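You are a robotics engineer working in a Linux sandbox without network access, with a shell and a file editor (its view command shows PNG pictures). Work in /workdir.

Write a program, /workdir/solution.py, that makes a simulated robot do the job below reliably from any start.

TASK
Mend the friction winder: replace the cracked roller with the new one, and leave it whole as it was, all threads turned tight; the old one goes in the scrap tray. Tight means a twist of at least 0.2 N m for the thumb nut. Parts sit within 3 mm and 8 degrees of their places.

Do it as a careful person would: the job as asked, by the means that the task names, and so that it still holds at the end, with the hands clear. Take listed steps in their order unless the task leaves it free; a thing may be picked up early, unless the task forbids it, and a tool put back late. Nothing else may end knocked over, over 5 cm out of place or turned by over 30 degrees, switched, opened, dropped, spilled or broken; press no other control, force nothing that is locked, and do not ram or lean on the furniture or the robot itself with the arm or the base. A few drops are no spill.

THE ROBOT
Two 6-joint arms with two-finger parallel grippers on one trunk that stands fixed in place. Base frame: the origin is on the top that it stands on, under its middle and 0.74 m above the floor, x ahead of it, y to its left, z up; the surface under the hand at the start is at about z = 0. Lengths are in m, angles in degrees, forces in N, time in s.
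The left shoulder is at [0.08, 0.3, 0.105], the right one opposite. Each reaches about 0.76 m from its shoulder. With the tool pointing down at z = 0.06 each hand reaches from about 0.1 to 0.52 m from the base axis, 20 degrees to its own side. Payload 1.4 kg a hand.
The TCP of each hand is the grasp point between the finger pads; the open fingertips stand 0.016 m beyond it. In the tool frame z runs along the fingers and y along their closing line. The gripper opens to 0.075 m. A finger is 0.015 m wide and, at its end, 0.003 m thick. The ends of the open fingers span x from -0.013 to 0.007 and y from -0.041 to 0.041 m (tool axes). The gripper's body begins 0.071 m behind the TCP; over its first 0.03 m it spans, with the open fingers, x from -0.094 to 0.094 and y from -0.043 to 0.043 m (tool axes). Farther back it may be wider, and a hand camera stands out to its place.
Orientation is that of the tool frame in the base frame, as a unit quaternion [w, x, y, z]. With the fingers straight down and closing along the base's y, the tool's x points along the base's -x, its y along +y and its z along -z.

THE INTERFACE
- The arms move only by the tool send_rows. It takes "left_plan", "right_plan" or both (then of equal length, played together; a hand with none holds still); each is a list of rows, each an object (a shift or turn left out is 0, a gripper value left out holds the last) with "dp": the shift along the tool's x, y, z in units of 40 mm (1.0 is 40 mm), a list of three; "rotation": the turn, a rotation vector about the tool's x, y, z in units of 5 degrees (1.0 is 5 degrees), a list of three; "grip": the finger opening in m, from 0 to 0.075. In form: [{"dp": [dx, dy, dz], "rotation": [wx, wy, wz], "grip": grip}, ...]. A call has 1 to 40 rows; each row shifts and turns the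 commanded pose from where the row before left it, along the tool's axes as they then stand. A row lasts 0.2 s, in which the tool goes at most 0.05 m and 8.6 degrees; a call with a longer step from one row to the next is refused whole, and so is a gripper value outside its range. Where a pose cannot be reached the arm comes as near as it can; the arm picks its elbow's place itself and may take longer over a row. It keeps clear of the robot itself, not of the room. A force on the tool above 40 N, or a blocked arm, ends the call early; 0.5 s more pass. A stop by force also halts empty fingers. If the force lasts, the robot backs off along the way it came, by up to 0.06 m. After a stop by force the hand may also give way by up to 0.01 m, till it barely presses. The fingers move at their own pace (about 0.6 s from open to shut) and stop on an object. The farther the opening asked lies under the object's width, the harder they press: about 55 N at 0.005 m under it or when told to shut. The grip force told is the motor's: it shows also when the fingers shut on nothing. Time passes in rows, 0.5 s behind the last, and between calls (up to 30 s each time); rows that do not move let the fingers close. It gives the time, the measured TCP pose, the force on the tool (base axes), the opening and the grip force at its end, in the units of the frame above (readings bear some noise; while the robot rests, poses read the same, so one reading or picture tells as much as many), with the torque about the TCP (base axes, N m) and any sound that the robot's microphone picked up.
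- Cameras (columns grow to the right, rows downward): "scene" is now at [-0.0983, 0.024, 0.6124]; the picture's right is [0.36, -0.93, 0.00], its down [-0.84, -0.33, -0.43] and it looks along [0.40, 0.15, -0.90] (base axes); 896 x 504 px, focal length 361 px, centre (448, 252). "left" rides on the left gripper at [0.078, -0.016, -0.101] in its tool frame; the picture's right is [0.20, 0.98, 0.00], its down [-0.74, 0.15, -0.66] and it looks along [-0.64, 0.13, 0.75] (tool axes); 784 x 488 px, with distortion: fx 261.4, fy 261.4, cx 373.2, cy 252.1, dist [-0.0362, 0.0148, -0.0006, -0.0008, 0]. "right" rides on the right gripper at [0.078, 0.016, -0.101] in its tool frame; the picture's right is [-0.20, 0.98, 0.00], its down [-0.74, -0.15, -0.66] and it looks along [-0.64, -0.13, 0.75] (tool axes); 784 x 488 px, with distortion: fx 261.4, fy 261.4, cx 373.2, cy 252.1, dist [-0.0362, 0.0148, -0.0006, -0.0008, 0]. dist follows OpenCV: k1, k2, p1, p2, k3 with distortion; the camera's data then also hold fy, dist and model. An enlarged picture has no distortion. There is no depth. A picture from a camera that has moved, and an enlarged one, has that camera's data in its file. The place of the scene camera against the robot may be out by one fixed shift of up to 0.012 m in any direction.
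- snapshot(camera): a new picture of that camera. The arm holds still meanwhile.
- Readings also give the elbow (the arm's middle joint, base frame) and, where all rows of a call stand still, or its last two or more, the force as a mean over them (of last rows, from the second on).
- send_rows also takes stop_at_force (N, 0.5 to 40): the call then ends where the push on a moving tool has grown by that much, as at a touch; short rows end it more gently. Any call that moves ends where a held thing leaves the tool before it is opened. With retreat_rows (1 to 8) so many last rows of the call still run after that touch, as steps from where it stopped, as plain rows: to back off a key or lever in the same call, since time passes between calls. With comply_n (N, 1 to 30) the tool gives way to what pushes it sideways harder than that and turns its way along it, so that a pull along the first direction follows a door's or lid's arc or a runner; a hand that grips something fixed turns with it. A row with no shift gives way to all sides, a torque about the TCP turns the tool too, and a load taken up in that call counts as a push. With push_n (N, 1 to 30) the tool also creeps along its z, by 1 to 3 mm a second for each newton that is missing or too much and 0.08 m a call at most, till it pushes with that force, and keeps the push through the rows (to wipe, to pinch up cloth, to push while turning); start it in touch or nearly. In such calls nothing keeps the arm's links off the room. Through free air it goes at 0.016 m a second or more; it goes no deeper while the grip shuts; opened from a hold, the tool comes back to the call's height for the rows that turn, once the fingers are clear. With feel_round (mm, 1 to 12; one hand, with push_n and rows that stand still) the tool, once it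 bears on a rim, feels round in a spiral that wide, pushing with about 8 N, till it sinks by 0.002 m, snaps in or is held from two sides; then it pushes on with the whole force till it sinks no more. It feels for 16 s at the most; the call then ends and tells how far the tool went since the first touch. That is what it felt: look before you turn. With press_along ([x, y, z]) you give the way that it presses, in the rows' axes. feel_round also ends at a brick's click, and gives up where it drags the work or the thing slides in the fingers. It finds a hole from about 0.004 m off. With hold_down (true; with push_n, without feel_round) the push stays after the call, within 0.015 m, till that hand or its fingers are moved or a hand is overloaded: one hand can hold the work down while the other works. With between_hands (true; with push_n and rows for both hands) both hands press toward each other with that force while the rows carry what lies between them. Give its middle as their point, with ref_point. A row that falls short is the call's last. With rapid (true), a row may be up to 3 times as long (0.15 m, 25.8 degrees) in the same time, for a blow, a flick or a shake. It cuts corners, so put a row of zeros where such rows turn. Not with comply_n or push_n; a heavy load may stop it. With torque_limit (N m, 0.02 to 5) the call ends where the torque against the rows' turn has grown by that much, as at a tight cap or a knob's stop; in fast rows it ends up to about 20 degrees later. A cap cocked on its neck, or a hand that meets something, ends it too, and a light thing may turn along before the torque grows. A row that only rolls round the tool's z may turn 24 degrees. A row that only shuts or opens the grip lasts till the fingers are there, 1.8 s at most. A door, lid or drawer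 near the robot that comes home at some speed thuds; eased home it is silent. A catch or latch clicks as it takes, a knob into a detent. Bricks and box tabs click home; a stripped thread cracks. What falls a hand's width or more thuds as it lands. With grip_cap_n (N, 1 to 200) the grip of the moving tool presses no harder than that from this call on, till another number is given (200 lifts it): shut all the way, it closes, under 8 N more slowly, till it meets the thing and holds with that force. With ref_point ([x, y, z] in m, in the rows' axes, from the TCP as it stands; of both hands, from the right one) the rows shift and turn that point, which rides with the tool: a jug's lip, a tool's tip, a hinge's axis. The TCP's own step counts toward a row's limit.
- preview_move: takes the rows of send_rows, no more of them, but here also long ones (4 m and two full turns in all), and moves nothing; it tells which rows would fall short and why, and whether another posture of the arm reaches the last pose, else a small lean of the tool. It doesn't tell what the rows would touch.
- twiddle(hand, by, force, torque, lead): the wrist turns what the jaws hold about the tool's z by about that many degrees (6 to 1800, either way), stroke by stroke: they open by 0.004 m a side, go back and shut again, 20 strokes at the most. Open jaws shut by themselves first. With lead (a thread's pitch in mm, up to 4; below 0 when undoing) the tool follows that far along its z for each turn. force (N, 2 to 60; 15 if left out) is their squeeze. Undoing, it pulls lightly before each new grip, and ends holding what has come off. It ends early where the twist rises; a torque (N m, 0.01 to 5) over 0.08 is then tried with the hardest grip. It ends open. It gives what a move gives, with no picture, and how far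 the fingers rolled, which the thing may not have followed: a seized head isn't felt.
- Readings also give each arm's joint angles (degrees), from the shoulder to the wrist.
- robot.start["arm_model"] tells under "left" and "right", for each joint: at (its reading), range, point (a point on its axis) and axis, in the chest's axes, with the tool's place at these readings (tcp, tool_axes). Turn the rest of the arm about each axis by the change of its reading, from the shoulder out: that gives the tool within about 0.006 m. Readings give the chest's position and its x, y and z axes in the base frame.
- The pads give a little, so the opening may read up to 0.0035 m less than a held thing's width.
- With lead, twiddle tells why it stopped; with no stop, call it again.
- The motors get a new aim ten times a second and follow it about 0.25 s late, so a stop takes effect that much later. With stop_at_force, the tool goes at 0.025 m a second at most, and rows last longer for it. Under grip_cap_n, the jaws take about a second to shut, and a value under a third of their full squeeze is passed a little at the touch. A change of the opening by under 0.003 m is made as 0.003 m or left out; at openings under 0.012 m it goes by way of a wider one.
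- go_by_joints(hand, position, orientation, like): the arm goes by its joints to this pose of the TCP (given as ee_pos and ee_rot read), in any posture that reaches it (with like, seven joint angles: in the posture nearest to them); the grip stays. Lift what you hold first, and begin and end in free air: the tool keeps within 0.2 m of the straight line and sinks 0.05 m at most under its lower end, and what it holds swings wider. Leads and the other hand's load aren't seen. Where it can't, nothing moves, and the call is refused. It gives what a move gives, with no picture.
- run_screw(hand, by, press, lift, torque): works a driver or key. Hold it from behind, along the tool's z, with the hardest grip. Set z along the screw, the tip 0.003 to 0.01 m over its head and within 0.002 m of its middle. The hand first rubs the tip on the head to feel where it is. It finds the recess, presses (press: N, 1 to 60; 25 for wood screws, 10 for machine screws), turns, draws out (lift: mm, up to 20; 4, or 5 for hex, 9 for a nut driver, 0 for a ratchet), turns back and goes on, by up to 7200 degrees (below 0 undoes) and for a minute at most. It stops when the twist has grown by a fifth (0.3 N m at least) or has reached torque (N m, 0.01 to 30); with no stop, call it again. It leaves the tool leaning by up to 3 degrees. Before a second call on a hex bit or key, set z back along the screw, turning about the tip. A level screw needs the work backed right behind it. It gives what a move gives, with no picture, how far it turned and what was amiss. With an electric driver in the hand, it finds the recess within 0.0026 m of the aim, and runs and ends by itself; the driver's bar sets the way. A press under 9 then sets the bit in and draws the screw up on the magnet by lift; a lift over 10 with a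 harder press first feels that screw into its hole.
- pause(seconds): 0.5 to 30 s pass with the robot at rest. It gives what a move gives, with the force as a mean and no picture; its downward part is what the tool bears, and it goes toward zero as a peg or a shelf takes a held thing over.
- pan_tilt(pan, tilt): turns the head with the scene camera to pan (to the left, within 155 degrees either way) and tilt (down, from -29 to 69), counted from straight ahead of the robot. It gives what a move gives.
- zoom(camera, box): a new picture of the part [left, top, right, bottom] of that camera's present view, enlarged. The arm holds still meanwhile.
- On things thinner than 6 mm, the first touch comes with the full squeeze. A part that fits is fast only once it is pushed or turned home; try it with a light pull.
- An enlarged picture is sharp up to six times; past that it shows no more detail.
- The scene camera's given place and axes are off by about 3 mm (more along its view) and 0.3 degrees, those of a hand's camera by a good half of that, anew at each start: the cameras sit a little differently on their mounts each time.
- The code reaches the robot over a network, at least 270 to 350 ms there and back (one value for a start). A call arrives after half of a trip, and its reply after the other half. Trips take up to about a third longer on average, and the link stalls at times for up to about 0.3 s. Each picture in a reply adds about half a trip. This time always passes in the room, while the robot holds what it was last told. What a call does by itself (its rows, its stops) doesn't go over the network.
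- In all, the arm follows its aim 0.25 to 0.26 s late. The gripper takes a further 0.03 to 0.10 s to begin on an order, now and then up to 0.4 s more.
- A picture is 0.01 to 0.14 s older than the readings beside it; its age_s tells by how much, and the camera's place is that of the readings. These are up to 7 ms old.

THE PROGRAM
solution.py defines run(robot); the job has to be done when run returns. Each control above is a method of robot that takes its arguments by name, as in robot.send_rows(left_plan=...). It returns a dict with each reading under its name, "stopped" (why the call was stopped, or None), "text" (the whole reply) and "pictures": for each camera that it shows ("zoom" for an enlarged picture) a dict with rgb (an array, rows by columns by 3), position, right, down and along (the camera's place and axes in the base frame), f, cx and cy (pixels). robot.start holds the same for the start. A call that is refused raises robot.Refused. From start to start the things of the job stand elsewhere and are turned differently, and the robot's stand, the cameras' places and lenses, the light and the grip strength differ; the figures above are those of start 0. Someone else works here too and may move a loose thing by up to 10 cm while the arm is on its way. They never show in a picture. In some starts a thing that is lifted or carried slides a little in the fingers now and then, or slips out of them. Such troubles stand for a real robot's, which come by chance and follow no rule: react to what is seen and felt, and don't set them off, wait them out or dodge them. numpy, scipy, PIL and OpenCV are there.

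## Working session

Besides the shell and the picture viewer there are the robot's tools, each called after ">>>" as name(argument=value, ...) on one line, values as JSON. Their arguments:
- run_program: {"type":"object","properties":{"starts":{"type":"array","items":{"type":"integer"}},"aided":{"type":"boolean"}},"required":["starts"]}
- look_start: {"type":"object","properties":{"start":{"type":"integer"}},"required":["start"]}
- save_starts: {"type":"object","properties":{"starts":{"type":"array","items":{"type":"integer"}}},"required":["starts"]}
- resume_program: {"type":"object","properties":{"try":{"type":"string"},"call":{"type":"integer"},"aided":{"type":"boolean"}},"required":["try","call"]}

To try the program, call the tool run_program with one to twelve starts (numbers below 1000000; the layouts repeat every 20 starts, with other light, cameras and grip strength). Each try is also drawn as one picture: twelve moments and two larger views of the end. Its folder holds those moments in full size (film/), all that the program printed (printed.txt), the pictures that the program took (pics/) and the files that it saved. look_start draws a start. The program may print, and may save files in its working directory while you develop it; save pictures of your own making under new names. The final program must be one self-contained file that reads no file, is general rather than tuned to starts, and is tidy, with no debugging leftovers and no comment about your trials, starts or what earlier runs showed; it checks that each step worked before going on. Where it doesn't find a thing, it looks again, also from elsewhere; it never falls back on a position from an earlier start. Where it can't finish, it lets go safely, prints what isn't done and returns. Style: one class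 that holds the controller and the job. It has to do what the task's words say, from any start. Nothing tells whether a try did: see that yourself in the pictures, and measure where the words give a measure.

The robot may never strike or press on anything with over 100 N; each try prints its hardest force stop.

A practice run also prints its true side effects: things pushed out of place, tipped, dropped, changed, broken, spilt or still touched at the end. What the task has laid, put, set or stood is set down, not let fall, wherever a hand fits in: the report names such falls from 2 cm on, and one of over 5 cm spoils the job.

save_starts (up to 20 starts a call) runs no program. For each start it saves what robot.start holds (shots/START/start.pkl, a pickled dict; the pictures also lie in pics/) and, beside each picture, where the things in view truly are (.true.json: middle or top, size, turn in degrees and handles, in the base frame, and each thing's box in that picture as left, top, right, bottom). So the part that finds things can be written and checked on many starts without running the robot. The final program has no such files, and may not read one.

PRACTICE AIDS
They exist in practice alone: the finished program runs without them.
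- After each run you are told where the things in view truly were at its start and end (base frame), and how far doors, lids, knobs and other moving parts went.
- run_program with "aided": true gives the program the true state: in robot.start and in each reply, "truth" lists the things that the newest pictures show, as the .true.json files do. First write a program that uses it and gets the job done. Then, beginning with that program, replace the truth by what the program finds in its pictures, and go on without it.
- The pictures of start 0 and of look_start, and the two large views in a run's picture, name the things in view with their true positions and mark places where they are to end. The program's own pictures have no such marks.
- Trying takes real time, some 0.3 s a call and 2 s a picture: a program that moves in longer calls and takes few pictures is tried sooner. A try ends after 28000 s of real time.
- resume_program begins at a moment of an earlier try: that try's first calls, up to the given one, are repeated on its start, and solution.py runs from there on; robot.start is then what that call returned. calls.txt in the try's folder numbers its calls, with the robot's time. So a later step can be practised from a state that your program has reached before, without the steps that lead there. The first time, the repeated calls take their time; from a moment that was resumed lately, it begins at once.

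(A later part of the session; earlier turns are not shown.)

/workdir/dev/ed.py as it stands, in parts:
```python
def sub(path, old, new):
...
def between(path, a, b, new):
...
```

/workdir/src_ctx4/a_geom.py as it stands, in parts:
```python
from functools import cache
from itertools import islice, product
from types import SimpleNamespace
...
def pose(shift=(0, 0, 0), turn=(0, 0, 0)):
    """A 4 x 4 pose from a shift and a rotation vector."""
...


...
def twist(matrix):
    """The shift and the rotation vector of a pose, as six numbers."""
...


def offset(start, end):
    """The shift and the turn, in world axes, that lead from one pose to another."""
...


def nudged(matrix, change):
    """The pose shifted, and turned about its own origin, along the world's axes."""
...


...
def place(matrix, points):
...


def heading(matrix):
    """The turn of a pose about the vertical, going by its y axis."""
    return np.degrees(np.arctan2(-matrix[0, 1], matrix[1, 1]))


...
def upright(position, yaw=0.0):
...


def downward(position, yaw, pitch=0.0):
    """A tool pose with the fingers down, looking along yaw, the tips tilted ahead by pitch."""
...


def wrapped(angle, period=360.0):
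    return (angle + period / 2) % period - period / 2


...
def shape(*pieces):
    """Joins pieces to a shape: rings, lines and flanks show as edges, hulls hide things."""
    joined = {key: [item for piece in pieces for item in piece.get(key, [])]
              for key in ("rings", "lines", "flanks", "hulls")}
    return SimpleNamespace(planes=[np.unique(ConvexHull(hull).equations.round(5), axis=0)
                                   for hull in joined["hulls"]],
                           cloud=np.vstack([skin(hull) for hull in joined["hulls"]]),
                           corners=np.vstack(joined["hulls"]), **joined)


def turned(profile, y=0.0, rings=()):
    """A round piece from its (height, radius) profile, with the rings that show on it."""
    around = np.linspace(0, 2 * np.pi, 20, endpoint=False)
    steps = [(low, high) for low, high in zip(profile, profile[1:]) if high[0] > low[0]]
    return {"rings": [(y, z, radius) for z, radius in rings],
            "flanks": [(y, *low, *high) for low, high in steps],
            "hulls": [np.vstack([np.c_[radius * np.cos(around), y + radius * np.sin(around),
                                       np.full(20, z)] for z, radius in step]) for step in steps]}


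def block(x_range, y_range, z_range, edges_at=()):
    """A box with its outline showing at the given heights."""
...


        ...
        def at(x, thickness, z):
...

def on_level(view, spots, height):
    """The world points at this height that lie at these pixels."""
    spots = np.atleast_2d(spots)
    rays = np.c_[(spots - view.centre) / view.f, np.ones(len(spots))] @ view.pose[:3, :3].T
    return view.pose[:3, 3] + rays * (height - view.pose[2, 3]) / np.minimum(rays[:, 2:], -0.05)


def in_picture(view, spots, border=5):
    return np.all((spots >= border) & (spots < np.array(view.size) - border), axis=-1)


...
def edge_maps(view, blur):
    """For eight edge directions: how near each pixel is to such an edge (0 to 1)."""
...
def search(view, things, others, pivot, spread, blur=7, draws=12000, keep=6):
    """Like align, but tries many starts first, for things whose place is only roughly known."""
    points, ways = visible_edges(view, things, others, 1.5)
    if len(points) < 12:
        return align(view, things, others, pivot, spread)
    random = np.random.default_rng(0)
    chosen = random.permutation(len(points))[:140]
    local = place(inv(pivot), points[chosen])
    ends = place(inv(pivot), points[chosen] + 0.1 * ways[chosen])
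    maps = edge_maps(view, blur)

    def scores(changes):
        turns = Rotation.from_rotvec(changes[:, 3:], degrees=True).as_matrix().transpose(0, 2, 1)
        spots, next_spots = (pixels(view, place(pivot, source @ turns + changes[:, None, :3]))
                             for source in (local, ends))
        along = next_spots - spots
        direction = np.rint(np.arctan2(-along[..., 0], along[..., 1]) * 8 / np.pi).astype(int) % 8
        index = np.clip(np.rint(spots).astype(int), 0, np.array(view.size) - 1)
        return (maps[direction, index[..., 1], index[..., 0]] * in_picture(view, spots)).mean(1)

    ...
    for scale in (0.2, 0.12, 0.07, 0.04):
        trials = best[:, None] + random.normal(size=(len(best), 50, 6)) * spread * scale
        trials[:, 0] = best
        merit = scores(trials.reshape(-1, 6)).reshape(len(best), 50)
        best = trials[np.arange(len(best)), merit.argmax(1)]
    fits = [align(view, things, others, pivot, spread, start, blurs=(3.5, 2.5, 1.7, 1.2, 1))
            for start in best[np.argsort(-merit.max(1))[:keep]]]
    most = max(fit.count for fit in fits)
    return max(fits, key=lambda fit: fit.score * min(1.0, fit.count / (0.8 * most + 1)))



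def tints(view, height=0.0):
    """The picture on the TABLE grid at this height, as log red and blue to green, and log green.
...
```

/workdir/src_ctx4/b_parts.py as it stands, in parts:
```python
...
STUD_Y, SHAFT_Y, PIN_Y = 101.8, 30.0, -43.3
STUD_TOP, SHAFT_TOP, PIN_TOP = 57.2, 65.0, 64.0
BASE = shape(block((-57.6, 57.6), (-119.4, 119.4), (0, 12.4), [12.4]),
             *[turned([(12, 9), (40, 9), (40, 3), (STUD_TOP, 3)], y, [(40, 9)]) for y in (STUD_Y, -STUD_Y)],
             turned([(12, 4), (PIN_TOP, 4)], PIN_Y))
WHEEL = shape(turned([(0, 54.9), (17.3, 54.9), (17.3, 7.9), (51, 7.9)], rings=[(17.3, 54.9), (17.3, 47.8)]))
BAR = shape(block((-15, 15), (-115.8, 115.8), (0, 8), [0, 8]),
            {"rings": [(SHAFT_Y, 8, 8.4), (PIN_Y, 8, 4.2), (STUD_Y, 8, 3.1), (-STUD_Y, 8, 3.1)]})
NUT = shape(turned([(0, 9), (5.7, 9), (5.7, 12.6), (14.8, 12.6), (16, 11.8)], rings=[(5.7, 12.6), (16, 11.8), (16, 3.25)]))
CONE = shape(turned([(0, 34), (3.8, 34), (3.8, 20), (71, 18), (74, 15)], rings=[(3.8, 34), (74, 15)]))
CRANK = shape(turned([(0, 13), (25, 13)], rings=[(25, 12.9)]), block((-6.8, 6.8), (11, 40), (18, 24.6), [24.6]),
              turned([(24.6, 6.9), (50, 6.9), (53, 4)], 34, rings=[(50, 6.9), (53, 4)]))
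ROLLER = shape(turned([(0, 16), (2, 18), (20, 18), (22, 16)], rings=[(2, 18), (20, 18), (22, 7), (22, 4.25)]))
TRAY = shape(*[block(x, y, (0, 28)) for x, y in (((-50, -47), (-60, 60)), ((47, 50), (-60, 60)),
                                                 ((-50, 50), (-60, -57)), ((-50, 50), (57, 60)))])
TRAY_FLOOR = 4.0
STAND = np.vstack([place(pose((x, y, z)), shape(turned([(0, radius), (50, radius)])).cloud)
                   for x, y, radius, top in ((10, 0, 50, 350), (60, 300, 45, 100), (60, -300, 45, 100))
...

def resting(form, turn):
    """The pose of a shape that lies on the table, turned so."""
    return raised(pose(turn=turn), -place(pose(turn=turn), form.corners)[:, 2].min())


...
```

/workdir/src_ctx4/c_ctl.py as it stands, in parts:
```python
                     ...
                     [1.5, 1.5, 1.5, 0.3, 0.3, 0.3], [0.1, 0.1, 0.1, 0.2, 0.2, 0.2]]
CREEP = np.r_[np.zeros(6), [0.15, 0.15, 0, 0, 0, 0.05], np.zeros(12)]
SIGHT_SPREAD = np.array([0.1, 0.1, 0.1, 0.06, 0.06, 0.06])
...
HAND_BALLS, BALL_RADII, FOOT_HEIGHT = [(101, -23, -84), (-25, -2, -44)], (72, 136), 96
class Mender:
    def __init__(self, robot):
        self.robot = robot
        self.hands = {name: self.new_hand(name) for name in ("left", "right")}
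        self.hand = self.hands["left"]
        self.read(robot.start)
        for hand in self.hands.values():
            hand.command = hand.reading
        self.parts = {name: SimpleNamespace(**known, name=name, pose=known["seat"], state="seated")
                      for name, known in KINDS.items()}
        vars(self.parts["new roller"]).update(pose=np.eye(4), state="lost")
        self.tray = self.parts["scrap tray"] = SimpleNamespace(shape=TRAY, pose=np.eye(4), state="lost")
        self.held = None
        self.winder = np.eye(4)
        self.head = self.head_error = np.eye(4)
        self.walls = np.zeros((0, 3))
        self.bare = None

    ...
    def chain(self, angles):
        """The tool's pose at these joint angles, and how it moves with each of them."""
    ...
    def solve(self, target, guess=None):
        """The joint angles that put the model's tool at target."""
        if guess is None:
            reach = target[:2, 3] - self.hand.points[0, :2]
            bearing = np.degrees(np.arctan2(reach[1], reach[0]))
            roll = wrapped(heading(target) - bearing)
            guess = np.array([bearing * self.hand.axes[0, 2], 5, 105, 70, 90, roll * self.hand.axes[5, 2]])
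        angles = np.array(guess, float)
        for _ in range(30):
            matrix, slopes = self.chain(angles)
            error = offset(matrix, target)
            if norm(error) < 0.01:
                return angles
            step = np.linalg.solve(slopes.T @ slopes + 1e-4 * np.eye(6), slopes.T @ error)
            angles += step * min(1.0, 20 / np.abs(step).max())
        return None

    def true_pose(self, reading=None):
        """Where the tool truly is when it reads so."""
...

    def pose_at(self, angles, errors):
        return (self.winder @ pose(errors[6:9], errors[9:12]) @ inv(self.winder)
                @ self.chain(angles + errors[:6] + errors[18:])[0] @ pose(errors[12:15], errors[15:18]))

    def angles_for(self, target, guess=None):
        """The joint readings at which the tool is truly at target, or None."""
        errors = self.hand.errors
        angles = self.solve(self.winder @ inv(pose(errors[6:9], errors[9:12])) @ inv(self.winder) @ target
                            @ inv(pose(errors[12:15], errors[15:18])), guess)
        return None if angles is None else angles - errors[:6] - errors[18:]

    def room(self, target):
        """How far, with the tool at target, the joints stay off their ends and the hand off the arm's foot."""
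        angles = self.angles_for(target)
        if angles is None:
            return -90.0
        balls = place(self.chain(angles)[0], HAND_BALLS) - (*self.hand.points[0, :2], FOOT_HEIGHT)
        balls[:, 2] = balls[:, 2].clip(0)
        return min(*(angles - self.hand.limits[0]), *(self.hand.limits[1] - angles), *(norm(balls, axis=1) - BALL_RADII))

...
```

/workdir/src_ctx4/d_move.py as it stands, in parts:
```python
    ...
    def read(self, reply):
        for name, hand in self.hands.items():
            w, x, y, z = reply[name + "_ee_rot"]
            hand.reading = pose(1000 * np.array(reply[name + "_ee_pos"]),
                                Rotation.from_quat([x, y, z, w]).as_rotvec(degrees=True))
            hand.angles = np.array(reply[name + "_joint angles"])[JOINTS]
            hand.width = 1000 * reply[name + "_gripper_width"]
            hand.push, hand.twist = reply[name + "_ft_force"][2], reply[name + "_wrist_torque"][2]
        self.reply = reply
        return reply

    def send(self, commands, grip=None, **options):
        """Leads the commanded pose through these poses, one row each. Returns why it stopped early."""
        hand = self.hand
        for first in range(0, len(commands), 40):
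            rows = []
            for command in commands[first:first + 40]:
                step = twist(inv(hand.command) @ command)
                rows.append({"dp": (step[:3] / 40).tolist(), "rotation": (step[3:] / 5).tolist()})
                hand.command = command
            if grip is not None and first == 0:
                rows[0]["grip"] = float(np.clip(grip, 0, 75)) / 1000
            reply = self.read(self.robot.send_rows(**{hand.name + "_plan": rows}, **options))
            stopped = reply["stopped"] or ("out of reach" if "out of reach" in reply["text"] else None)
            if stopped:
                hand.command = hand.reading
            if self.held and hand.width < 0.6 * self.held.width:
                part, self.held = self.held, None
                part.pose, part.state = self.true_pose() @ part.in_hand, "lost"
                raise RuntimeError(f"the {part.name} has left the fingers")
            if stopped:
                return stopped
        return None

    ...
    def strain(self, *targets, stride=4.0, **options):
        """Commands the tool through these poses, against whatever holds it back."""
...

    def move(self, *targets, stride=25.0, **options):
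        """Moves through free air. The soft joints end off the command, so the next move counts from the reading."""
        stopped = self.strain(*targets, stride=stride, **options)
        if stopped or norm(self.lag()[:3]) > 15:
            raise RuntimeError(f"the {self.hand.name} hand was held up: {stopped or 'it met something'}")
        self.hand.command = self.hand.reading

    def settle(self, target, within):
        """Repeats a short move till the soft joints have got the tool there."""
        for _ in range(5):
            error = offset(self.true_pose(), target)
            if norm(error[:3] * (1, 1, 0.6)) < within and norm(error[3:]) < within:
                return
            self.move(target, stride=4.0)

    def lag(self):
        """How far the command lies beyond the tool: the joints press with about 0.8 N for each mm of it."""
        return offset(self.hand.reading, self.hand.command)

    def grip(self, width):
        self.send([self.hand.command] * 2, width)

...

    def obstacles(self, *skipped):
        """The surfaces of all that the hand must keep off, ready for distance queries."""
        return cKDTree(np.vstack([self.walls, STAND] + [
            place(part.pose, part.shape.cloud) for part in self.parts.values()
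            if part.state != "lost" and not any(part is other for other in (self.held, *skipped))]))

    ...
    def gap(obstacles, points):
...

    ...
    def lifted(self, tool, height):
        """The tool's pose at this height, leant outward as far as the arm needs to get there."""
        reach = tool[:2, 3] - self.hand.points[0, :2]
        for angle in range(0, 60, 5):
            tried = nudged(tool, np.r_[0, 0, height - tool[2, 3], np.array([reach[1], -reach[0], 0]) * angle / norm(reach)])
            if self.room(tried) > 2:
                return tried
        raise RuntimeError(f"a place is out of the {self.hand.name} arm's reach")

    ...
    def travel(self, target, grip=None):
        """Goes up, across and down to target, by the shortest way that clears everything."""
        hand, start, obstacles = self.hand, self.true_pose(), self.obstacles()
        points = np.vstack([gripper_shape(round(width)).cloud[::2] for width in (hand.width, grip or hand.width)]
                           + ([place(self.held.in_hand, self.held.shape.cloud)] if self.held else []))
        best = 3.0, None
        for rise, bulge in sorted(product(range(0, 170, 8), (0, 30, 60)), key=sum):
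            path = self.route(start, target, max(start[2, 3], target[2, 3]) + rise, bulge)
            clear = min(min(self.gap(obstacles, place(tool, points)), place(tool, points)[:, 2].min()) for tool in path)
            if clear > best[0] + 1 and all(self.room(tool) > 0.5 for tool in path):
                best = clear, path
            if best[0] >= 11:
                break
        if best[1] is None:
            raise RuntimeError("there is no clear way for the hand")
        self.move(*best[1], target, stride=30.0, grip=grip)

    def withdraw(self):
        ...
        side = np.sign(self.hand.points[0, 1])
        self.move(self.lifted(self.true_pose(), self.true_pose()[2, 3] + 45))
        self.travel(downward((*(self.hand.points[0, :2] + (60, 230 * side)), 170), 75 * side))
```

View /workdir/runs/024_start50/v052.png

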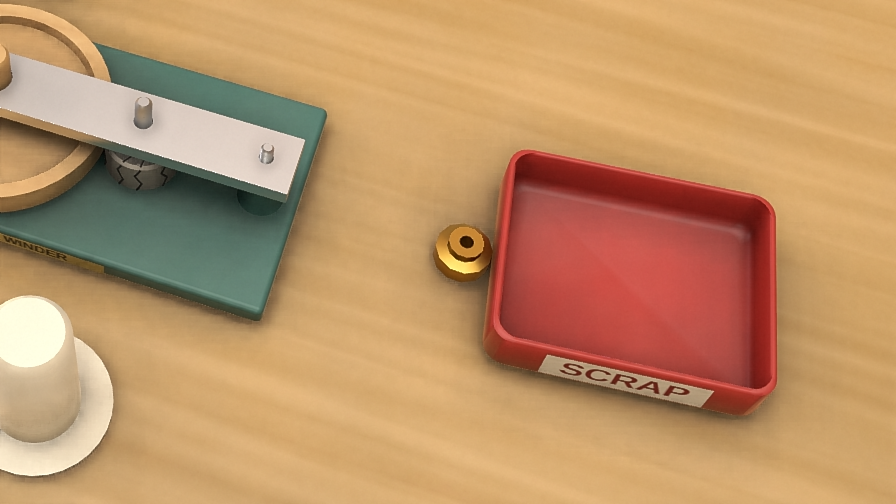

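View /workdir/runs/024_start50/v000.png

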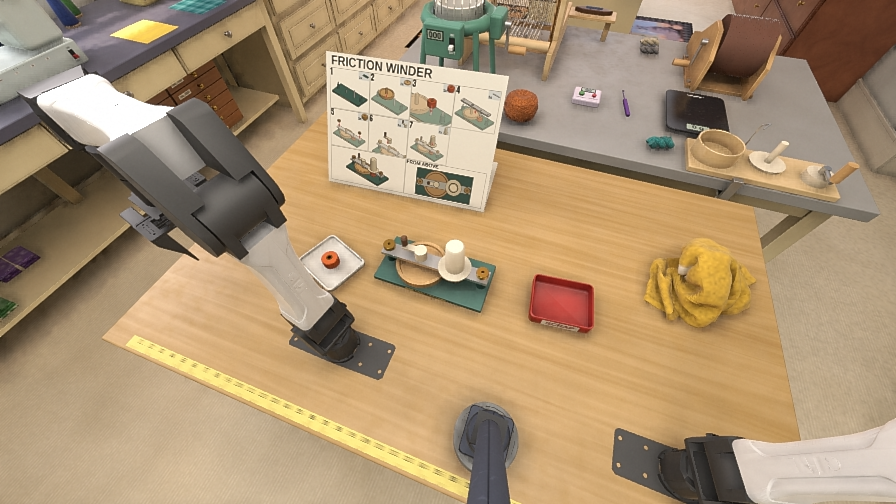

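```bash
cd /workdir && grep -h "take_bearings False" runs/02[34]_*/log.txt | cut -c1-170 | head -40; python3 - <<'E'
import re,glob,numpy as np
C=[];S=[]
for f in glob.glob('runs/02[34]_*/log.txt'):
    L=open(f).read().split('CHECKPOINT cal')[1].split('\n')
    for l in L:
        if 'take_bearings True' in l:
            x=re.findall(r'([as]) v(\d+) (\S+) n(\d+) \[([^\]]*)\]',l)[-1]
            c=np.array(x[4].split(),float); C.append(c); S.append((float(x[2]),int(x[3])))
            if np.linalg.norm(c[:3])>4 or np.abs(c[3:]).max()>1.5: print(f,l[:140])
C=np.array(C);S=np.array(S)
print(len(C),np.percentile(np.linalg.norm(C[:,:3],axis=1),[50,90,99,100]),np.percentile(np.abs(C[:,3:]).max(1),[50,90,99,100]),np.percentile(S,[0,1,5,50],axis=0))
E
grep -n -B12 -A25 "MISHAP" runs/024_start54/log.txt | sed -n 1,60p | cut -c1-200
```

```text
 take_bearings False s v3 0.00 n0 [0. 0. 0. 0. 0. 0.] 
 take_bearings False s v4 0.00 n0 [0. 0. 0. 0. 0. 0.] 
 take_bearings False a v5 0.00 n0 [0. 0. 0. 0. 0. 0.] s v5 0.00 n0 [0. 0. 0. 0. 0. 0.] 
  take_bearings False a v6 0.00 n0 [0. 0. 0. 0. 0. 0.] s v6 0.00 n0 [0. 0. 0. 0. 0. 0.] 
 take_bearings False a v7 0.00 n0 [0. 0. 0. 0. 0. 0.] s v7 0.00 n0 [0. 0. 0. 0. 0. 0.] 
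  take_bearings False s v10 0.00 n0 [0. 0. 0. 0. 0. 0.] 
  take_bearings False s v11 0.00 n0 [0. 0. 0. 0. 0. 0.] 
  take_bearings False a v12 0.00 n0 [0. 0. 0. 0. 0. 0.] s v12 0.00 n0 [0. 0. 0. 0. 0. 0.] 
  take_bearings False a v13 0.00 n0 [0. 0. 0. 0. 0. 0.] s v13 0.00 n0 [0. 0. 0. 0. 0. 0.] 
 take_bearings False a v14 0.00 n0 [0. 0. 0. 0. 0. 0.] s v14 0.00 n0 [0. 0. 0. 0. 0. 0.] 
  take_bearings False s v17 0.00 n0 [0. 0. 0. 0. 0. 0.] 
  take_bearings False s v18 0.00 n0 [0. 0. 0. 0. 0. 0.] 
  take_bearings False a v19 0.00 n0 [0. 0. 0. 0. 0. 0.] s v19 0.00 n0 [0. 0. 0. 0. 0. 0.] 
  take_bearings False a v20 0.00 n0 [0. 0. 0. 0. 0. 0.] s v20 0.00 n0 [0. 0. 0. 0. 0. 0.] 
 take_bearings False a v21 0.00 n0 [0. 0. 0. 0. 0. 0.] s v21 0.00 n0 [0. 0. 0. 0. 0. 0.] 
  take_bearings False s v24 0.00 n0 [0. 0. 0. 0. 0. 0.] 
  take_bearings False s v25 0.00 n0 [0. 0. 0. 0. 0. 0.] 
  take_bearings False a v26 0.00 n0 [0. 0. 0. 0. 0. 0.] s v26 0.00 n0 [0. 0. 0. 0. 0. 0.] 
  take_bearings False a v27 0.00 n0 [0. 0. 0. 0. 0. 0.] s v27 0.00 n0 [0. 0. 0. 0. 0. 0.] 
 take_bearings False a v28 0.00 n0 [0. 0. 0. 0. 0. 0.] s v28 0.00 n0 [0. 0. 0. 0. 0. 0.] 
  take_bearings False s v31 0.00 n0 [0. 0. 0. 0. 0. 0.] 
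  take_bearings False s v32 0.00 n0 [0. 0. 0. 0. 0. 0.] 
  take_bearings False a v33 0.00 n0 [0. 0. 0. 0. 0. 0.] s v33 0.00 n0 [0. 0. 0. 0. 0. 0.] 
  take_bearings False a v34 0.00 n0 [0. 0. 0. 0. 0. 0.] s v34 0.00 n0 [0. 0. 0. 0. 0. 0.] 
 take_bearings False a v35 0.00 n0 [0. 0. 0. 0. 0. 0.] s v35 0.00 n0 [0. 0. 0. 0. 0. 0.] 
  take_bearings False s v38 0.00 n0 [0. 0. 0. 0. 0. 0.] 
  take_bearings False s v39 0.00 n0 [0. 0. 0. 0. 0. 0.] 
  take_bearings False a v40 0.00 n0 [0. 0. 0. 0. 0. 0.] s v40 0.00 n0 [0. 0. 0. 0. 0. 0.] 
  take_bearings False a v41 0.00 n0 [0. 0. 0. 0. 0. 0.] s v41 0.00 n0 [0. 0. 0. 0. 0. 0.] 
  take_bearings False a v66 0.53 n162 [ 0.6 -0.2 -2.1 -0.3 -0.1 -0.6] s v66 0.55 n173 [ 2.1  5.  -0.8  1.  -1.9 -0.5] 
  take_bearings False a v63 0.95 n210 [-0.1  0.2  0.1  0.1  0.  -0.3] 
  take_bearings False a v66 0.58 n157 [ 0.2  0.3 -0.3  0.1 -0.3 -0.7] s v66 0.58 n156 [ 0.3  0.2 -0.3  0.1 -0.4 -0.7] 
 take_bearings False s v3 0.00 n0 [0. 0. 0. 0. 0. 0.] 
 take_bearings False s v4 0.00 n0 [0. 0. 0. 0. 0. 0.] 
 take_bearings False a v5 0.00 n0 [0. 0. 0. 0. 0. 0.] s v5 0.00 n0 [0. 0. 0. 0. 0. 0.] 
  take_bearings False a v6 0.00 n0 [0. 0. 0. 0. 0. 0.] s v6 0.00 n0 [0. 0. 0. 0. 0. 0.] 
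 take_bearings False a v7 0.00 n0 [0. 0. 0. 0. 0. 0.] s v7 0.00 n0 [0. 0. 0. 0. 0. 0.] 
  take_bearings False s v10 0.00 n0 [0. 0. 0. 0. 0. 0.] 
  take_bearings False s v11 0.00 n0 [0. 0. 0. 0. 0. 0.] 
  take_bearings False a v12 0.00 n0 [0. 0. 0. 0. 0. 0.] s v12 0.00 n0 [0. 0. 0. 0. 0. 0.] 
runs/024_start47/log.txt   take_bearings True a v99 0.70 n594 [-3.9  1.9 -1.4 -0.5 -0.1  0.4] 
runs/023_start36/log.txt   take_bearings True a v12 0.86 n913 [-4.6 -2.5 -1.   0.2 -0.1 -0.8] 
runs/023_start36/log.txt   take_bearings True a v29 0.94 n518 [ 4.6 -1.5 -1.1  0.4  0.3 -0.3] 
runs/024_start49/log.txt   take_bearings True s v43 0.87 n1361 [-10.8  15.3   1.4   0.6  -0.8   1.3] 
1292 [ 0.46904158  1.7824123   3.14669116 18.7800426 ] [0.1 0.4 0.7 1.3] [[5.4000e-01 2.5400e+02]
 [6.9000e-01 4.0464e+02]
 [7.8000e-01 5.1065e+02]
 [8.8000e-01 6.9100e+02]]
375-      . 330 t603 n2 [  0.1 -42.3  85.4] y-89.7 l0.7 lag [-0.  -0.9  7.1 -0.6 -0.4  0. ] Fz -2 Tz -0.02 w35.0 
376-      . 331 t604 n2 [  0.3 -42.1  89.9] y-89.7 l0.8 lag [-0.2 -1.2  7.6 -0.7 -0.4  0. ] Fz -1 Tz 0.01 w35.0 
377-      . 332 t606 n3 [  0.5 -42.4  95.9] y-89.7 l0.6 lag [-0.4 -0.8  6.6 -0.5 -0.3  0. ] Fz -1 Tz 0.02 w35.0 
378-      . 333 t606 n1 [  0.6 -42.3  93.2] y-89.7 l0.6 lag [-0.1 -0.1  2.7 -0.  -0.  -0. ] Fz 2 Tz 0.05 w35.0 
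379-  take_bearings True a v56 0.92 n553 [ 0.3 -0.1 -0.2 -0.   0.   0. ] 
380- check_grasp  a v57 0.86 n148 [-0.7 -0.1 -0.1 -0.1 -0.1 -0. ] 
381-      . 336 t612 n15 [  26.5 -237.7   98.7] y-66.0 l29.3 lag [-2.8 -3.1  1.5 -0.7 -0.2 -0.1] Fz -3 Tz 0.00 w35.0 
382- find_tray True 
383-      . 338 t614 n4 [  21.8 -253.8   68.6] y-66.7 l29.3 lag [ 2.4  0.4  6.4 -0.6 -0.4  0. ] Fz 1 Tz -0.04 w35.0 
384- find_tray True 
385- check_grasp  a v60 0.88 n148 [-0.  0.  0. -0.  0. -0.] 
386-      . 341 t616 n1 [  24.3 -254.1   84.6] y-66.7 l27.7 lag [ -1.3   6.  -14.8   2.5   1.    0.1] Fz -1 Tz 0.01 w35.0 
387:MISHAP the left hand was held up: it met something
388-recover
389-      . 342 t617 n4 [  23.  -250.7  119.5] y-66.6 l30.8 lag [ 1.4 -3.3 10.2 -1.7 -0.7 -0. ] Fz -3 Tz 0.03 w35.0 
390-      . 343 t623 n23 [  2.   57.4 170.7] y-35.7 l5.6 lag [-1.7  2.6 -0.8  0.6  0.2  0.1] Fz 1 Tz -0.04 w35.0 
391- take_bearings True a v61 0.93 n1151 [-0.5 -0.1 -0.3  0.1 -0.1  0. ] 
392-scrap cracked roller
393- check_grasp  a v62 0.92 n148 [-0.  0.  0.  0. -0. -0.] 
394-      . 346 t630 n24 [  28.4 -249.8  101.9] y-66.3 l30.0 lag [-3.1 -3.5 -1.8  0.   0.  -0.2] Fz 2 Tz 0.03 w35.0 
395- find_tray True 
396-      . 348 t632 n4 [  27.  -255.5   65.9] y-66.5 l28.8 lag [ 2.8 -0.6  9.2 -1.2 -0.4  0.3] Fz 2 Tz -0.01 w35.0 
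397- find_tray True 
398- check_grasp  a v65 0.91 n148 [ 0. -0. -0.  0.  0.  0.] 
399-      . 351 t634 n1 [  26.4 -253.    82. ] y-66.3 l27.3 lag [ -2.    3.8 -12.2   2.    1.1  -0.2] Fz -1 Tz 0.04 w35.0 
400- set_down cracked roller
401-      . 352 t637 n11 [  22.5 -245.    32.9] y-66.2 l23.7 lag [ 2.2 -4.   5.9 -1.2 -0.6 -0.2] Fz 1 Tz -0.03 w35.0 
402-      . 353 t638 n2 [  23.6 -248.4   37.7] y-66.7 l24.6 lag [ 1.1 -0.7  1.  -0.3 -0.2  0.3] Fz -3 Tz -0.01 w35.0 
403-  lower
404-      . 354 t640 n3 [  25.7 -250.2   34.5] y-66.5 l24.9 lag [-1.1  1.1 -0.8 -0.1 -0.1  0. ] Fz 0 Tz -0.02 w35.0 
405-      . 355 t641 n3 [  26.8 -249.8   33.6] y-66.4 l25.2 lag [-2.2  0.6 -4.   0.2 -0.  -0.1] Fz 4 Tz 0.01 w35.0 
406-      . 356 t642 n2 [  25.2 -250.5   33.2] y-66.6 l25.6 lag [-0.7  1.3 -7.6  0.5  0.2  0.1] Fz 6 Tz -0.02 w35.0 
407-      . 357 t644 n2 [  25.  -249.6   33.6] y-66.4 l25.7 lag [ 0.2 -0.9 -0.4  0.1  0.1 -0.2] Fz 0 Tz 0.03 w35.0 
408-      . 358 t645 n2 [  25.7 -250.6   34.1] y-66.5 l25.8 lag [-0.5  0.1 -0.9  0.2  0.1 -0.1] Fz -1 Tz -0.03 w50.0 
409-      . 359 t647 n4 [  25.8 -252.1   64.7] y-66.6 l26.2 lag [-0.1  1.5  0.7  0.4  0.2  0.1] Fz 1 Tz -0.08 w50.0 
410-  locate cracked roller False s v66 0.29 n181 [ 1.6 -3.  -0.2  0.3 -0.4  2.2] 
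411- find_tray True 
412-CHECKPOINT 05 361
--
583-      . 509 t904 n7 [ 2.7 13.4 81.9] y-91.1 l1.9 lag [-1.2  0.2 -6.6  1.2  0.4 -0.2] Fz 3 Tz 0.02 w29.6 
584-      . 510 t906 n8 [ 1.6 18.  81.9] y-90.3 l1.7 lag [-0.3  0.7 -6.7  1.   0.4  0.2] Fz 4 Tz -0.02 w29.6 
585-      . 511 t909 n8 [-0.9 15.6 81.7] y-88.2 l1.5 lag [-1.2 -1.  -6.3  0.8  0.3 -0.2] Fz 3 Tz -0.03 w29.6 
586-      . 512 t911 n7 [ 3.6 15.1 81.7] y-90.0 l1.8 lag [-0.2  0.3 -6.4  1.   0.5 -0.1] Fz 3 Tz 0.02 w29.6 
587-      . 513 t913 n8 [-0.3 19.7 82. ] y-91.0 l1.4 lag [-1.1 -1.1 -6.6  0.7  0.3 -0.4] Fz 4 Tz 0.00 w29.6 
588-      . 514 t916 n8 [ 1.6 13.7 81.6] y-89.3 l1.5 lag [-1.7 -0.9 -6.3  0.7  0.5 -0. ] Fz 3 Tz -0.06 w29.6 
589-      . 515 t918 n7 [ 3.4 18.2 81.7] y-89.0 l1.5 lag [-0.4 -0.1 -6.4  0.7  0.5  0.5] Fz 3 Tz -0.06 w29.6 
590-  draw_off bar
591-      . 516 t920 n5 [ 2.2 19.1 84.5] y-88.9 l1.2 lag [-1.9 -3.   2.2  0.6  0.2 -0.2] Fz -1 Tz 0.01 w29.6 
592-      . 517 t921 n3 [ 2.  18.5 89.7] y-88.9 l1.2 lag [-1.8 -2.4  2.   0.5  0.1 -0.2] Fz -2 Tz 0.00 w29.6 
593-      . 518 t922 n1 [ 4.3 18.6 89.3] y-88.9 l1.5 lag [-2.3  0.   0.4  0.3  0.2 -0. ] Fz 1 Tz 0.04 w29.6 
594-   take_bearings True a v92 0.97 n480 [ 0.4  0.9  0.   0.  -0.  -0.2] 
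595:MISHAP the bar doesn't go on
596-recover
597-      . 520 t924 n4 [  2.4  20.2 131.9] y-89.2 l1.3 lag [ 1.1 -2.   2.4 -0.2 -0.2  0.2] Fz -5 Tz -0.02 w29.6 
598-      . 521 t928 n15 [  0.5  59.4 171. ] y-35.9 l5.1 lag [-0.2  0.6 -1.1  0.3 -0.1  0.4] Fz -0 Tz -0.01 w29.6 
599- take_bearings True a v93 0.91 n865 [-0.   0.5  0.1 -0.  -0.2 -0. ] 
600-fit bar
601- check_grasp  a v94 0.81 n333 [-1.2  0.1  0.2 -0.1  1.3 -0. ] 
602- put_on bar
603-  line_up bar
```

```bash
cd /workdir && grep -c "take_bearings False" runs/02[34]_*/log.txt; for f in $(grep -l "take_bearings False s v3 " runs/02[34]_*/log.txt); do echo $f; head -14 $f | cut -c1-220; done; grep -h "take_bearings False" runs/02[34]_*/log.txt | grep -v " n0 " | cut -c1-170
```

```text
runs/023_start20/log.txt:0
runs/023_start21/log.txt:0
runs/023_start23/log.txt:0
runs/023_start24/log.txt:29
runs/023_start26/log.txt:1
runs/023_start28/log.txt:2
runs/023_start30/log.txt:29
runs/023_start33/log.txt:1
runs/023_start34/log.txt:1
runs/023_start35/log.txt:1
runs/023_start36/log.txt:0
runs/023_start39/log.txt:0
runs/024_start41/log.txt:1
runs/024_start42/log.txt:0
runs/024_start43/log.txt:5
runs/024_start44/log.txt:1
runs/024_start45/log.txt:0
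runs/024_start47/log.txt:1
runs/024_start49/log.txt:3
runs/024_start50/log.txt:3
runs/024_start54/log.txt:1
runs/024_start55/log.txt:3
runs/024_start56/log.txt:3
runs/024_start58/log.txt:2
runs/023_start24/log.txt
      . 1 t1 n2 [ 395.2 -296.8  162.5] y0.0 l7.1 lag [ 0.6  0.2  1.5 -0.1 -0.4  0. ] Fz -1 Tz 0.02 w75.0 
      . 2 t6 n18 [ 121.9 -531.7  168.8] y-74.9 l0.7 lag [-1.9  1.7  1.2  0.4  0.5 -0.1] Fz 1 Tz -0.03 w75.0 
get_oriented
      . 3 t7 n2 [398.  295.1 152.1] y-0.2 l3.6 lag [-0.   0.7  2.8 -0.1 -0.2  0.1] Fz -4 Tz -0.07 w75.0 
      . 4 t11 n18 [120.7 531.2 171.8] y75.0 l0.0 lag [-0.7 -1.2 -1.8  0.  -0.  -0. ] Fz 1 Tz 0.03 w75.0 
 survey
  find_winder True s v1 0.48 n1703 [-3.2  0.9 -7.1  0.  -0.3  0.1] s v1 0.88 n1696 [ 2.8 -1.  -6.6 -0.1  0.4  0.1] 
  find_tray True 
      . 8 t20 n14 [ 23.5 109.5 169.9] y-22.9 l0.2 lag [ 1.7  0.5  0.1  0.1  0.1 -0.5] Fz -4 Tz 0.00 w50.0 
 find_fingers True s v2 0.86 n138 [-4.1 -2.1  2.9  0.1  0.1 -0. ] 
 take_bearings False s v3 0.00 n0 [0. 0. 0. 0. 0. 0.] 
      . 11 t23 n7 [  2.7  60.3 170.1] y-2.0 l0.2 lag [-2.5 -0.3 -0.1 -0.  -0.2  0.5] Fz 2 Tz 0.00 w50.0 
 take_bearings False s v4 0.00 n0 [0. 0. 0. 0. 0. 0.] 
      . 13 t27 n14 [ -2.5   0.5 170.6] y-70.7 l0.2 lag [ 2.5 -0.5 -0.6 -0.   0.2 -0.3] Fz -1 Tz -0.03 w50.0 
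runs/023_start30/log.txt
      . 1 t1 n2 [ 396.3 -296.9  160.8] y0.0 l7.6 lag [ 0.5  1.   2.1  0.1 -0.3  0.2] Fz 4 Tz 0.01 w75.1 
      . 2 t6 n18 [ 121.5 -530.4  170.1] y-74.7 l0.2 lag [-1.5  0.3 -0.1  0.1  0.2 -0.3] Fz 1 Tz -0.01 w75.1 
get_oriented
      . 3 t7 n2 [397.2 295.1 151.8] y-0.1 l3.0 lag [-1.1  0.8  2.8  0.1 -0.3  0.1] Fz -4 Tz -0.03 w75.1 
      . 4 t11 n18 [119.  531.  170.6] y75.2 l0.4 lag [ 1.  -1.1 -0.6 -0.   0.4 -0.2] Fz -2 Tz 0.07 w75.1 
 survey
  find_winder True s v1 0.50 n1700 [-2.3  2.3 -5.2 -0.3  0.1 -0.1] s v1 0.91 n1693 [ 2.  -2.4 -4.8  0.2 -0.  -0.1] 
  find_tray True 
      . 8 t20 n15 [ 24.  108.9 170.4] y-25.2 l0.4 lag [ 0.9  1.1 -0.4  0.3 -0.2 -0.3] Fz -3 Tz 0.05 w49.9 
 find_fingers True s v2 0.87 n138 [-3.7  0.   2.3 -0.  -0.  -0. ] 
 take_bearings False s v3 0.00 n0 [0. 0. 0. 0. 0. 0.] 
      . 11 t24 n7 [ -0.4  59.6 170.2] y-4.1 l0.2 lag [ 0.4  0.4 -0.2 -0.1  0.1  0.5] Fz 3 Tz -0.09 w49.9 
 take_bearings False s v4 0.00 n0 [0. 0. 0. 0. 0. 0.] 
      . 13 t28 n14 [ -1.    2.1 170.1] y-71.8 l0.2 lag [ 1.  -2.1 -0.1 -0.2 -0.  -0.6] Fz -1 Tz 0.05 w49.9 
  take_bearings False a v66 0.53 n162 [ 0.6 -0.2 -2.1 -0.3 -0.1 -0.6] s v66 0.55 n173 [ 2.1  5.  -0.8  1.  -1.9 -0.5] 
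  take_bearings False a v63 0.95 n210 [-0.1  0.2  0.1  0.1  0.  -0.3] 
  take_bearings False a v66 0.58 n157 [ 0.2  0.3 -0.3  0.1 -0.3 -0.7] s v66 0.58 n156 [ 0.3  0.2 -0.3  0.1 -0.4 -0.7] 
  take_bearings False a v66 0.59 n204 [-1.3  0.  -2.3 -0.4 -0.2 -0.3] s v66 0.59 n205 [-1.3  0.  -2.4 -0.5 -0.2 -0.3] 
  take_bearings False a v63 0.95 n136 [ 0.2  0.3 -0.2 -0.2 -0.  -0.2] 
  take_bearings False a v66 0.42 n96 [-1.2 -1.5 -0.9 -0.  -0.5 -0.1] s v66 0.59 n108 [-4.   0.5 -0.7 -0.  -0.5  0.1] 
  take_bearings False a v66 0.53 n185 [ 0.6  0.5  1.4  0.2 -0.4 -0.4] s v66 0.57 n184 [ 0.1  6.  -8.4 -1.1 -0.6  0.5] 
  take_bearings False a v63 0.98 n74 [-1.3  0.2 -0.1  0.  -0.4 -0.3] 
  take_bearings False a v66 0.41 n165 [-0.4  2.3 -3.2  0.4 -0.8 -0.3] s v66 0.65 n190 [-2.6 -0.4  1.   0.5 -0.6 -0.3] 
  take_bearings False a v73 0.70 n177 [ 0.3  1.  -1.1 -0.  -0.  -0.2] 
  take_bearings False a v80 0.94 n116 [-0.8  0.7  0.6 -0.6  0.3 -0.2] 
  take_bearings False a v99 0.92 n107 [-2.5 -0.9 -1.2  0.3  0.  -0.2] 
  take_bearings False a v66 0.45 n128 [-0.9 -0.3 -0.8 -0.1 -0.4 -0.2] s v66 0.63 n134 [ 4.7 11.2 -3.7  1.3 -1.8 -0.8] 
  take_bearings False a v66 0.74 n225 [-0.8 -1.1 -0.4 -0.1 -0.3  0.1] 
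  take_bearings False a v34 0.07 n697 [-0.3  1.  -0.8  0.3 -0.2 -0.1] s v34 0.11 n649 [ 1.3  1.9  0.7 -0.  -1.1  4.6] 
  take_bearings False a v35 0.08 n654 [-1.3  2.3  1.2 -0.4  0.3 -0.3] s v35 0.10 n606 [-1.6  1.4  0.1 -1.1 -0.9  5.3] 
 take_bearings False a v36 0.09 n1357 [ 0.3  1.2 -0.6  0.   0.1 -0.3] s v36 0.12 n1378 [-5.9  2.9  4.4 -2.2 -0.9  1.3] 
  take_bearings False a v61 0.75 n35 [-0.3  0.4  0.2 -0.2 -0.1 -0.1] 
  take_bearings False a v73 0.95 n133 [-1.2  0.3  0.7 -0.1 -0.1  0.1] 
  take_bearings False a v90 0.92 n176 [-1.2  0.3 -0.1 -0.1 -0.2  0.1] 
  take_bearings False a v68 0.97 n119 [-0.2 -0.5  0.1 -0.3 -0.1  0.1] 
  take_bearings False a v66 0.41 n90 [ 0.3 -0.9 -0.6 -0.3 -0.3 -0.2] s v66 0.57 n94 [ 1.7  7.5 -4.5  0.8 -1.4 -0.2] 
  take_bearings False a v80 0.96 n181 [-1.3 -2.5 -1.8  0.  -0.1 -0.1] 
  take_bearings False a v125 0.91 n155 [-2.3 -0.5 -0.5  0.1 -0.2 -0.2] 
  take_bearings False a v63 0.93 n85 [-0.9 -1.8  1.   0.1 -0.  -0.1] 
  take_bearings False a v66 0.44 n111 [-1.1 -1.1 -0.5  0.5 -0.1 -0. ] s v66 0.68 n111 [ 0.4  5.6 -5.   1.1 -0.7 -0.1] 
  take_bearings False a v73 0.71 n233 [-0.5  0.6 -1.7 -0.1  0.  -0. ] 
  take_bearings False a v63 0.96 n136 [-1.  -0.9  0.5  0.2 -0.1  0.1] 
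  take_bearings False a v66 0.52 n63 [ 0.1 -0.9 -0.7  0.4 -0.1  0.3] s v66 0.84 n69 [-2.4  1.8  0.3  0.4 -0.3  0.3] 
```

```bash
cd /workdir && cat > dev/p1.py <<'E'
import sys; sys.path.insert(0,'dev')
from ed import *
# ---- geometry
sub('a_geom.py','from itertools import islice, product','from itertools import islice, pairwise, product')
between('a_geom.py','def on_level(','def in_picture(','')
sub('a_geom.py','''def heading(matrix):''','''def swing(start, end):
    """The rotation vector of the shortest turn from one direction to another."""
    axis = np.cross(start, end)
    return axis / (norm(axis) + 1e-9) * np.degrees(np.arctan2(norm(axis), np.dot(start, end)))


def heading(matrix):''')
sub('a_geom.py','''    maps = edge_maps(view, blur)

''','''    if blur not in view.maps:
        view.maps[blur] = edge_maps(view, blur)
    maps = view.maps[blur]

''')
sub('a_geom.py','''(0.8 * most + 1)))



def tints''','''(0.8 * most + 1)))


def tints''')
sub('a_geom.py','for low, high in zip(profile, profile[1:])','for low, high in pairwise(profile)')
sub('a_geom.py','''corners=np.vstack(joined["hulls"]), **joined)''','''corners=corners, middle=(corners.min(0) + corners.max(0)) / 2,
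                           span=np.ptp(corners, axis=0).max(), **joined)''')
sub('a_geom.py','''    return SimpleNamespace(planes=''','''    corners = np.vstack(joined["hulls"])
    return SimpleNamespace(planes=''')
sub('a_geom.py','''def wrapped(angle, period=360.0):
    return (angle + period / 2) % period - period / 2''','''def wrapped(angle):
    return (angle + 180) % 360 - 180''')
# ---- parts
between('b_parts.py','NUT = shape','TRAY = shape','''NUT = shape(turned([(0, 9), (5.7, 9), (5.7, 12.6), (14.8, 12.6), (16, 11.8)],
                   rings=[(0, 3.25), (0, 9), (5.7, 12.6), (16, 11.8), (16, 3.25)]))
CONE = shape(turned([(0, 34), (3.8, 34), (3.8, 20), (71, 18), (74, 15)], rings=[(0, 34), (3.8, 34), (74, 15)]))
CRANK = shape(turned([(0, 13), (25, 13)], rings=[(0, 13), (25, 12.9)]),
              block((-6.8, 6.8), (11, 40), (18, 24.6), [24.6]),
              turned([(24.6, 6.9), (50, 6.9), (53, 4)], 34, rings=[(50, 6.9), (53, 4)]))
ROLLER = shape(turned([(0, 16), (2, 18), (20, 18), (22, 16)],
                      rings=[(0, 4.25), (0, 7), (2, 18), (20, 18), (22, 7), (22, 4.25)]))
''')
between('b_parts.py','def resting(',None,'''def hold(contact, width, spins=range(0, 360, 15), tilt=0, rest=(0, 0, 0)):
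    """A way to take a part: with the fingertips at contact, where it is width wide.

    The hand looks along one of the spins, best with this tilt, and sets the part down turned by rest.
    """
    return SimpleNamespace(contact=contact, width=width, spins=spins, tilt=tilt, rest=pose(turn=rest))


def lying(turns, step=30):
    """The ways in which a part may lie: turned by one of the turns, and then about the vertical."""
    return [upright((0, 0, 0), yaw) @ pose(turn=turn) for turn in turns for yaw in range(0, 360, step)]


def kind(form, seat, peg=0.0, colour=None, holds=(), lies=(), sure=0.6, slant=36):
    """What is known of a part.

    seat is its place on the winder and peg the height that its foot has to clear to come off. It goes on
    only in the first of its holds, within slant of the fingers' line. A good picture shows the share sure of its edges.
    """
    return dict(shape=form, seat=pose(seat), rise=peg - seat[2], colour=colour, holds=holds, lies=lies, sure=sure,
                slant=slant)


# Colours as tints gives them: the ranges of red and of blue.
PALE, BRASS, ORANGE = ((-0.3, -0.07), (0.15, 0.55)), ((-0.07, 0.28), (-0.95, -0.27)), ((0.3, 0.7), (-0.6, 0.0))
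ON_END = lying([(0, 0, 0), (180, 0, 0)], 360)
ANY_NUT = dict(colour=BRASS, holds=[hold((0, 0, 8.5), 24.5)], lies=ON_END + lying([(58, 0, 0), (90, 0, 0)]),
               sure=0.53, slant=8)
ANY_ROLLER = dict(holds=[hold((0, 0, 14), 35)], lies=ON_END[:1] + lying([(90, 0, 0)]))
KINDS = {"base": kind(BASE, (0, 0, 0)),
         "wheel": kind(WHEEL, (0, SHAFT_Y, 14)),
         "cone": kind(CONE, (0, PIN_Y, 49), PIN_TOP, PALE, [hold((0, 0, 45), 37)], ON_END + lying([(103, 0, 0)])),
         "crank": kind(CRANK, (0, SHAFT_Y, 50), SHAFT_TOP, PALE,
                       [hold((0, 0, 14), 25, [-90], -15, (-34, 0, 0)), hold((0, 14, 21), 53.5, [0, 180])],
                       lying([(-34, 0, 0), (0, 90, 0), (0, -90, 0), (-140, 0, 0)])),
         "crank-end nut": kind(NUT, (0, STUD_Y, 48), STUD_TOP, **ANY_NUT),
         "cone-end nut": kind(NUT, (0, -STUD_Y, 48), STUD_TOP, **ANY_NUT),
         "bar": kind(BAR, (0, 0, 40), SHAFT_TOP, PALE,
                     [hold((0, y, z), 29.5, [-90, 90]) for y, z in ((-4, 6.5), (-4, 9), (45, 8), (-45, 8))],
                     lying([(0, 0, 0), (0, 28, 0), (0, -28, 0), (10, 0, 0), (-10, 0, 0)], 180), sure=0.85),
         "cracked roller": kind(ROLLER, (0, PIN_Y, 14), PIN_TOP, PALE, **ANY_ROLLER),
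         "new roller": kind(ROLLER, (0, PIN_Y, 14), PIN_TOP, ORANGE, **ANY_ROLLER)}
''')
# ---- controller
sub('c_ctl.py','hand.command = hand.reading','hand.command = hand.aim = hand.reading')
sub('c_ctl.py','''        vars(self.parts["new roller"]).update(pose=np.eye(4), state="lost")
        self.tray = self.parts["scrap tray"] = SimpleNamespace(shape=TRAY, pose=np.eye(4), state="lost")''','''        vars(self.parts["new roller"]).update(pose=np.eye(4), state="lost")
        self.tray = self.parts["scrap tray"] = SimpleNamespace(shape=TRAY, colour=None, pose=np.eye(4), state="lost")''')
sub('c_ctl.py','''        return (self.winder @ pose(errors[6:9], errors[9:12]) @ inv(self.winder)
                @ self.chain(angles + errors[:6] + errors[18:])[0] @ pose(errors[12:15], errors[15:18]))''','''        return (pose(errors[6:9], errors[9:12]) @ self.chain(angles + errors[:6] + errors[18:])[0]
                @ pose(errors[12:15], errors[15:18]))''')
sub('c_ctl.py','''        angles = self.solve(self.winder @ inv(pose(errors[6:9], errors[9:12])) @ inv(self.winder) @ target
                            @ inv(pose(errors[12:15], errors[15:18])), guess)''','''        angles = self.solve(inv(pose(errors[6:9], errors[9:12])) @ target @ inv(pose(errors[12:15], errors[15:18])))''')
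sub('c_ctl.py','def angles_for(self, target, guess=None):','def angles_for(self, target):')
sub('c_ctl.py','[0.15, 0.15, 0, 0, 0, 0.05]','[0.15, 0.15, 0, 0, 0, 0.02]')
sub('c_ctl.py','''        return min(*(angles - self.hand.limits[0]), *(self.hand.limits[1] - angles), *(norm(balls, axis=1) - BALL_RADII))''','''        low, high = self.hand.limits
        return min(*(angles - low), *(high - angles), *(norm(balls, axis=1) - BALL_RADII))''')
# ---- moving
sub('d_move.py','''        self.reply = reply
''','''        self.told = reply["text"]
''')
between('d_move.py','        for first in range(0, len(commands), 40):','                part, self.held = self.held, None','''        for first in range(0, len(commands), 40):
            batch = [hand.command] + commands[first:first + 40]
            steps = [twist(inv(before) @ after) for before, after in pairwise(batch)]
            rows = [{"dp": (step[:3] / 40).tolist(), "rotation": (step[3:] / 5).tolist()} for step in steps]
            if grip is not None and first == 0:
                rows[0]["grip"] = float(np.clip(grip, 0, 75)) / 1000
            reply = self.read(self.robot.send_rows(**{hand.name + "_plan": rows}, **options))
            hand.command, hand.aim = batch[-1], hand.aim @ inv(batch[0]) @ batch[-1]
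            stopped = reply["stopped"] or ("out of reach" if "out of reach" in self.told else None)
            if stopped:
                hand.command = hand.aim = hand.reading
            if self.held and hand.width < 0.6 * self.held.hold.width:
''')
between('d_move.py','    def move(self','    def lag(self','''    def move(self, *targets, stride=25.0, **options):
        """Moves through free air."""
        self.arrive(self.strain(*targets, stride=stride, **options))

    def arrive(self, stopped):
        """Checks a free move. The soft joints end off the robot's aim, so the next command counts from the reading."""
        if stopped or norm(self.lag()[:3]) > 15 * max(1, norm(self.reach(self.hand.reading)) / 380) ** 2:
            raise RuntimeError(f"the {self.hand.name} hand was held up: {stopped or 'it met something'}")
        self.hand.command = self.hand.reading

    def settle(self, target, within):
        """Repeats a short move till the soft joints have got the tool there."""
        for _ in range(5):
            error = offset(self.true_pose(), target)
            if norm(error[:3] * (1, 1, 0.6)) < within and norm(error[3:]) < within:
                return
            self.move(target, stride=4.0)
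        if norm(offset(self.true_pose(), target)[:3]) > within + 3:
            raise RuntimeError(f"something is in the {self.hand.name} hand's way")

''')
sub('d_move.py','''    def obstacles(self''','''    def reach(self, at):
        """The way over the table from the arm's foot to this pose."""
        return at[:2, 3] - self.hand.points[0, :2]

    def bearing(self, at):
        return np.degrees(np.arctan2(*self.reach(at)[::-1]))

    def obstacles(self''')
between('d_move.py','        reach = tool[:2, 3] - self.hand.points[0, :2]\n        for angle','            if self.room(tried) > 2:','''        axis = np.cross((*self.reach(tool), 0), (0, 0, 1)) / norm(self.reach(tool))
        for angle in range(0, 60, 5):
            tried = nudged(tool, np.r_[0, 0, height - tool[2, 3], axis * angle])
''')
sub('d_move.py','''        self.travel(downward((*(self.hand.points[0, :2] + (60, 230 * side)), 170), 75 * side))''','''        self.travel(self.lifted(downward((*(self.hand.points[0, :2] + (60, 230 * side)), 0), 75 * side), 170))''')
sub('d_move.py','''            clear = min(min(self.gap(obstacles, place(tool, points)), place(tool, points)[:, 2].min()) for tool in path)''','''            swept = np.vstack([place(tool, points) for tool in path])
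            clear = min(self.gap(obstacles, swept), swept[:, 2].min())''')
sub('c_ctl.py','''            reach = target[:2, 3] - self.hand.points[0, :2]
            bearing = np.degrees(np.arctan2(reach[1], reach[0]))
''','''            bearing = self.bearing(target)
''')
E
python3 dev/p1.py && echo ok
```

```text
ok
```

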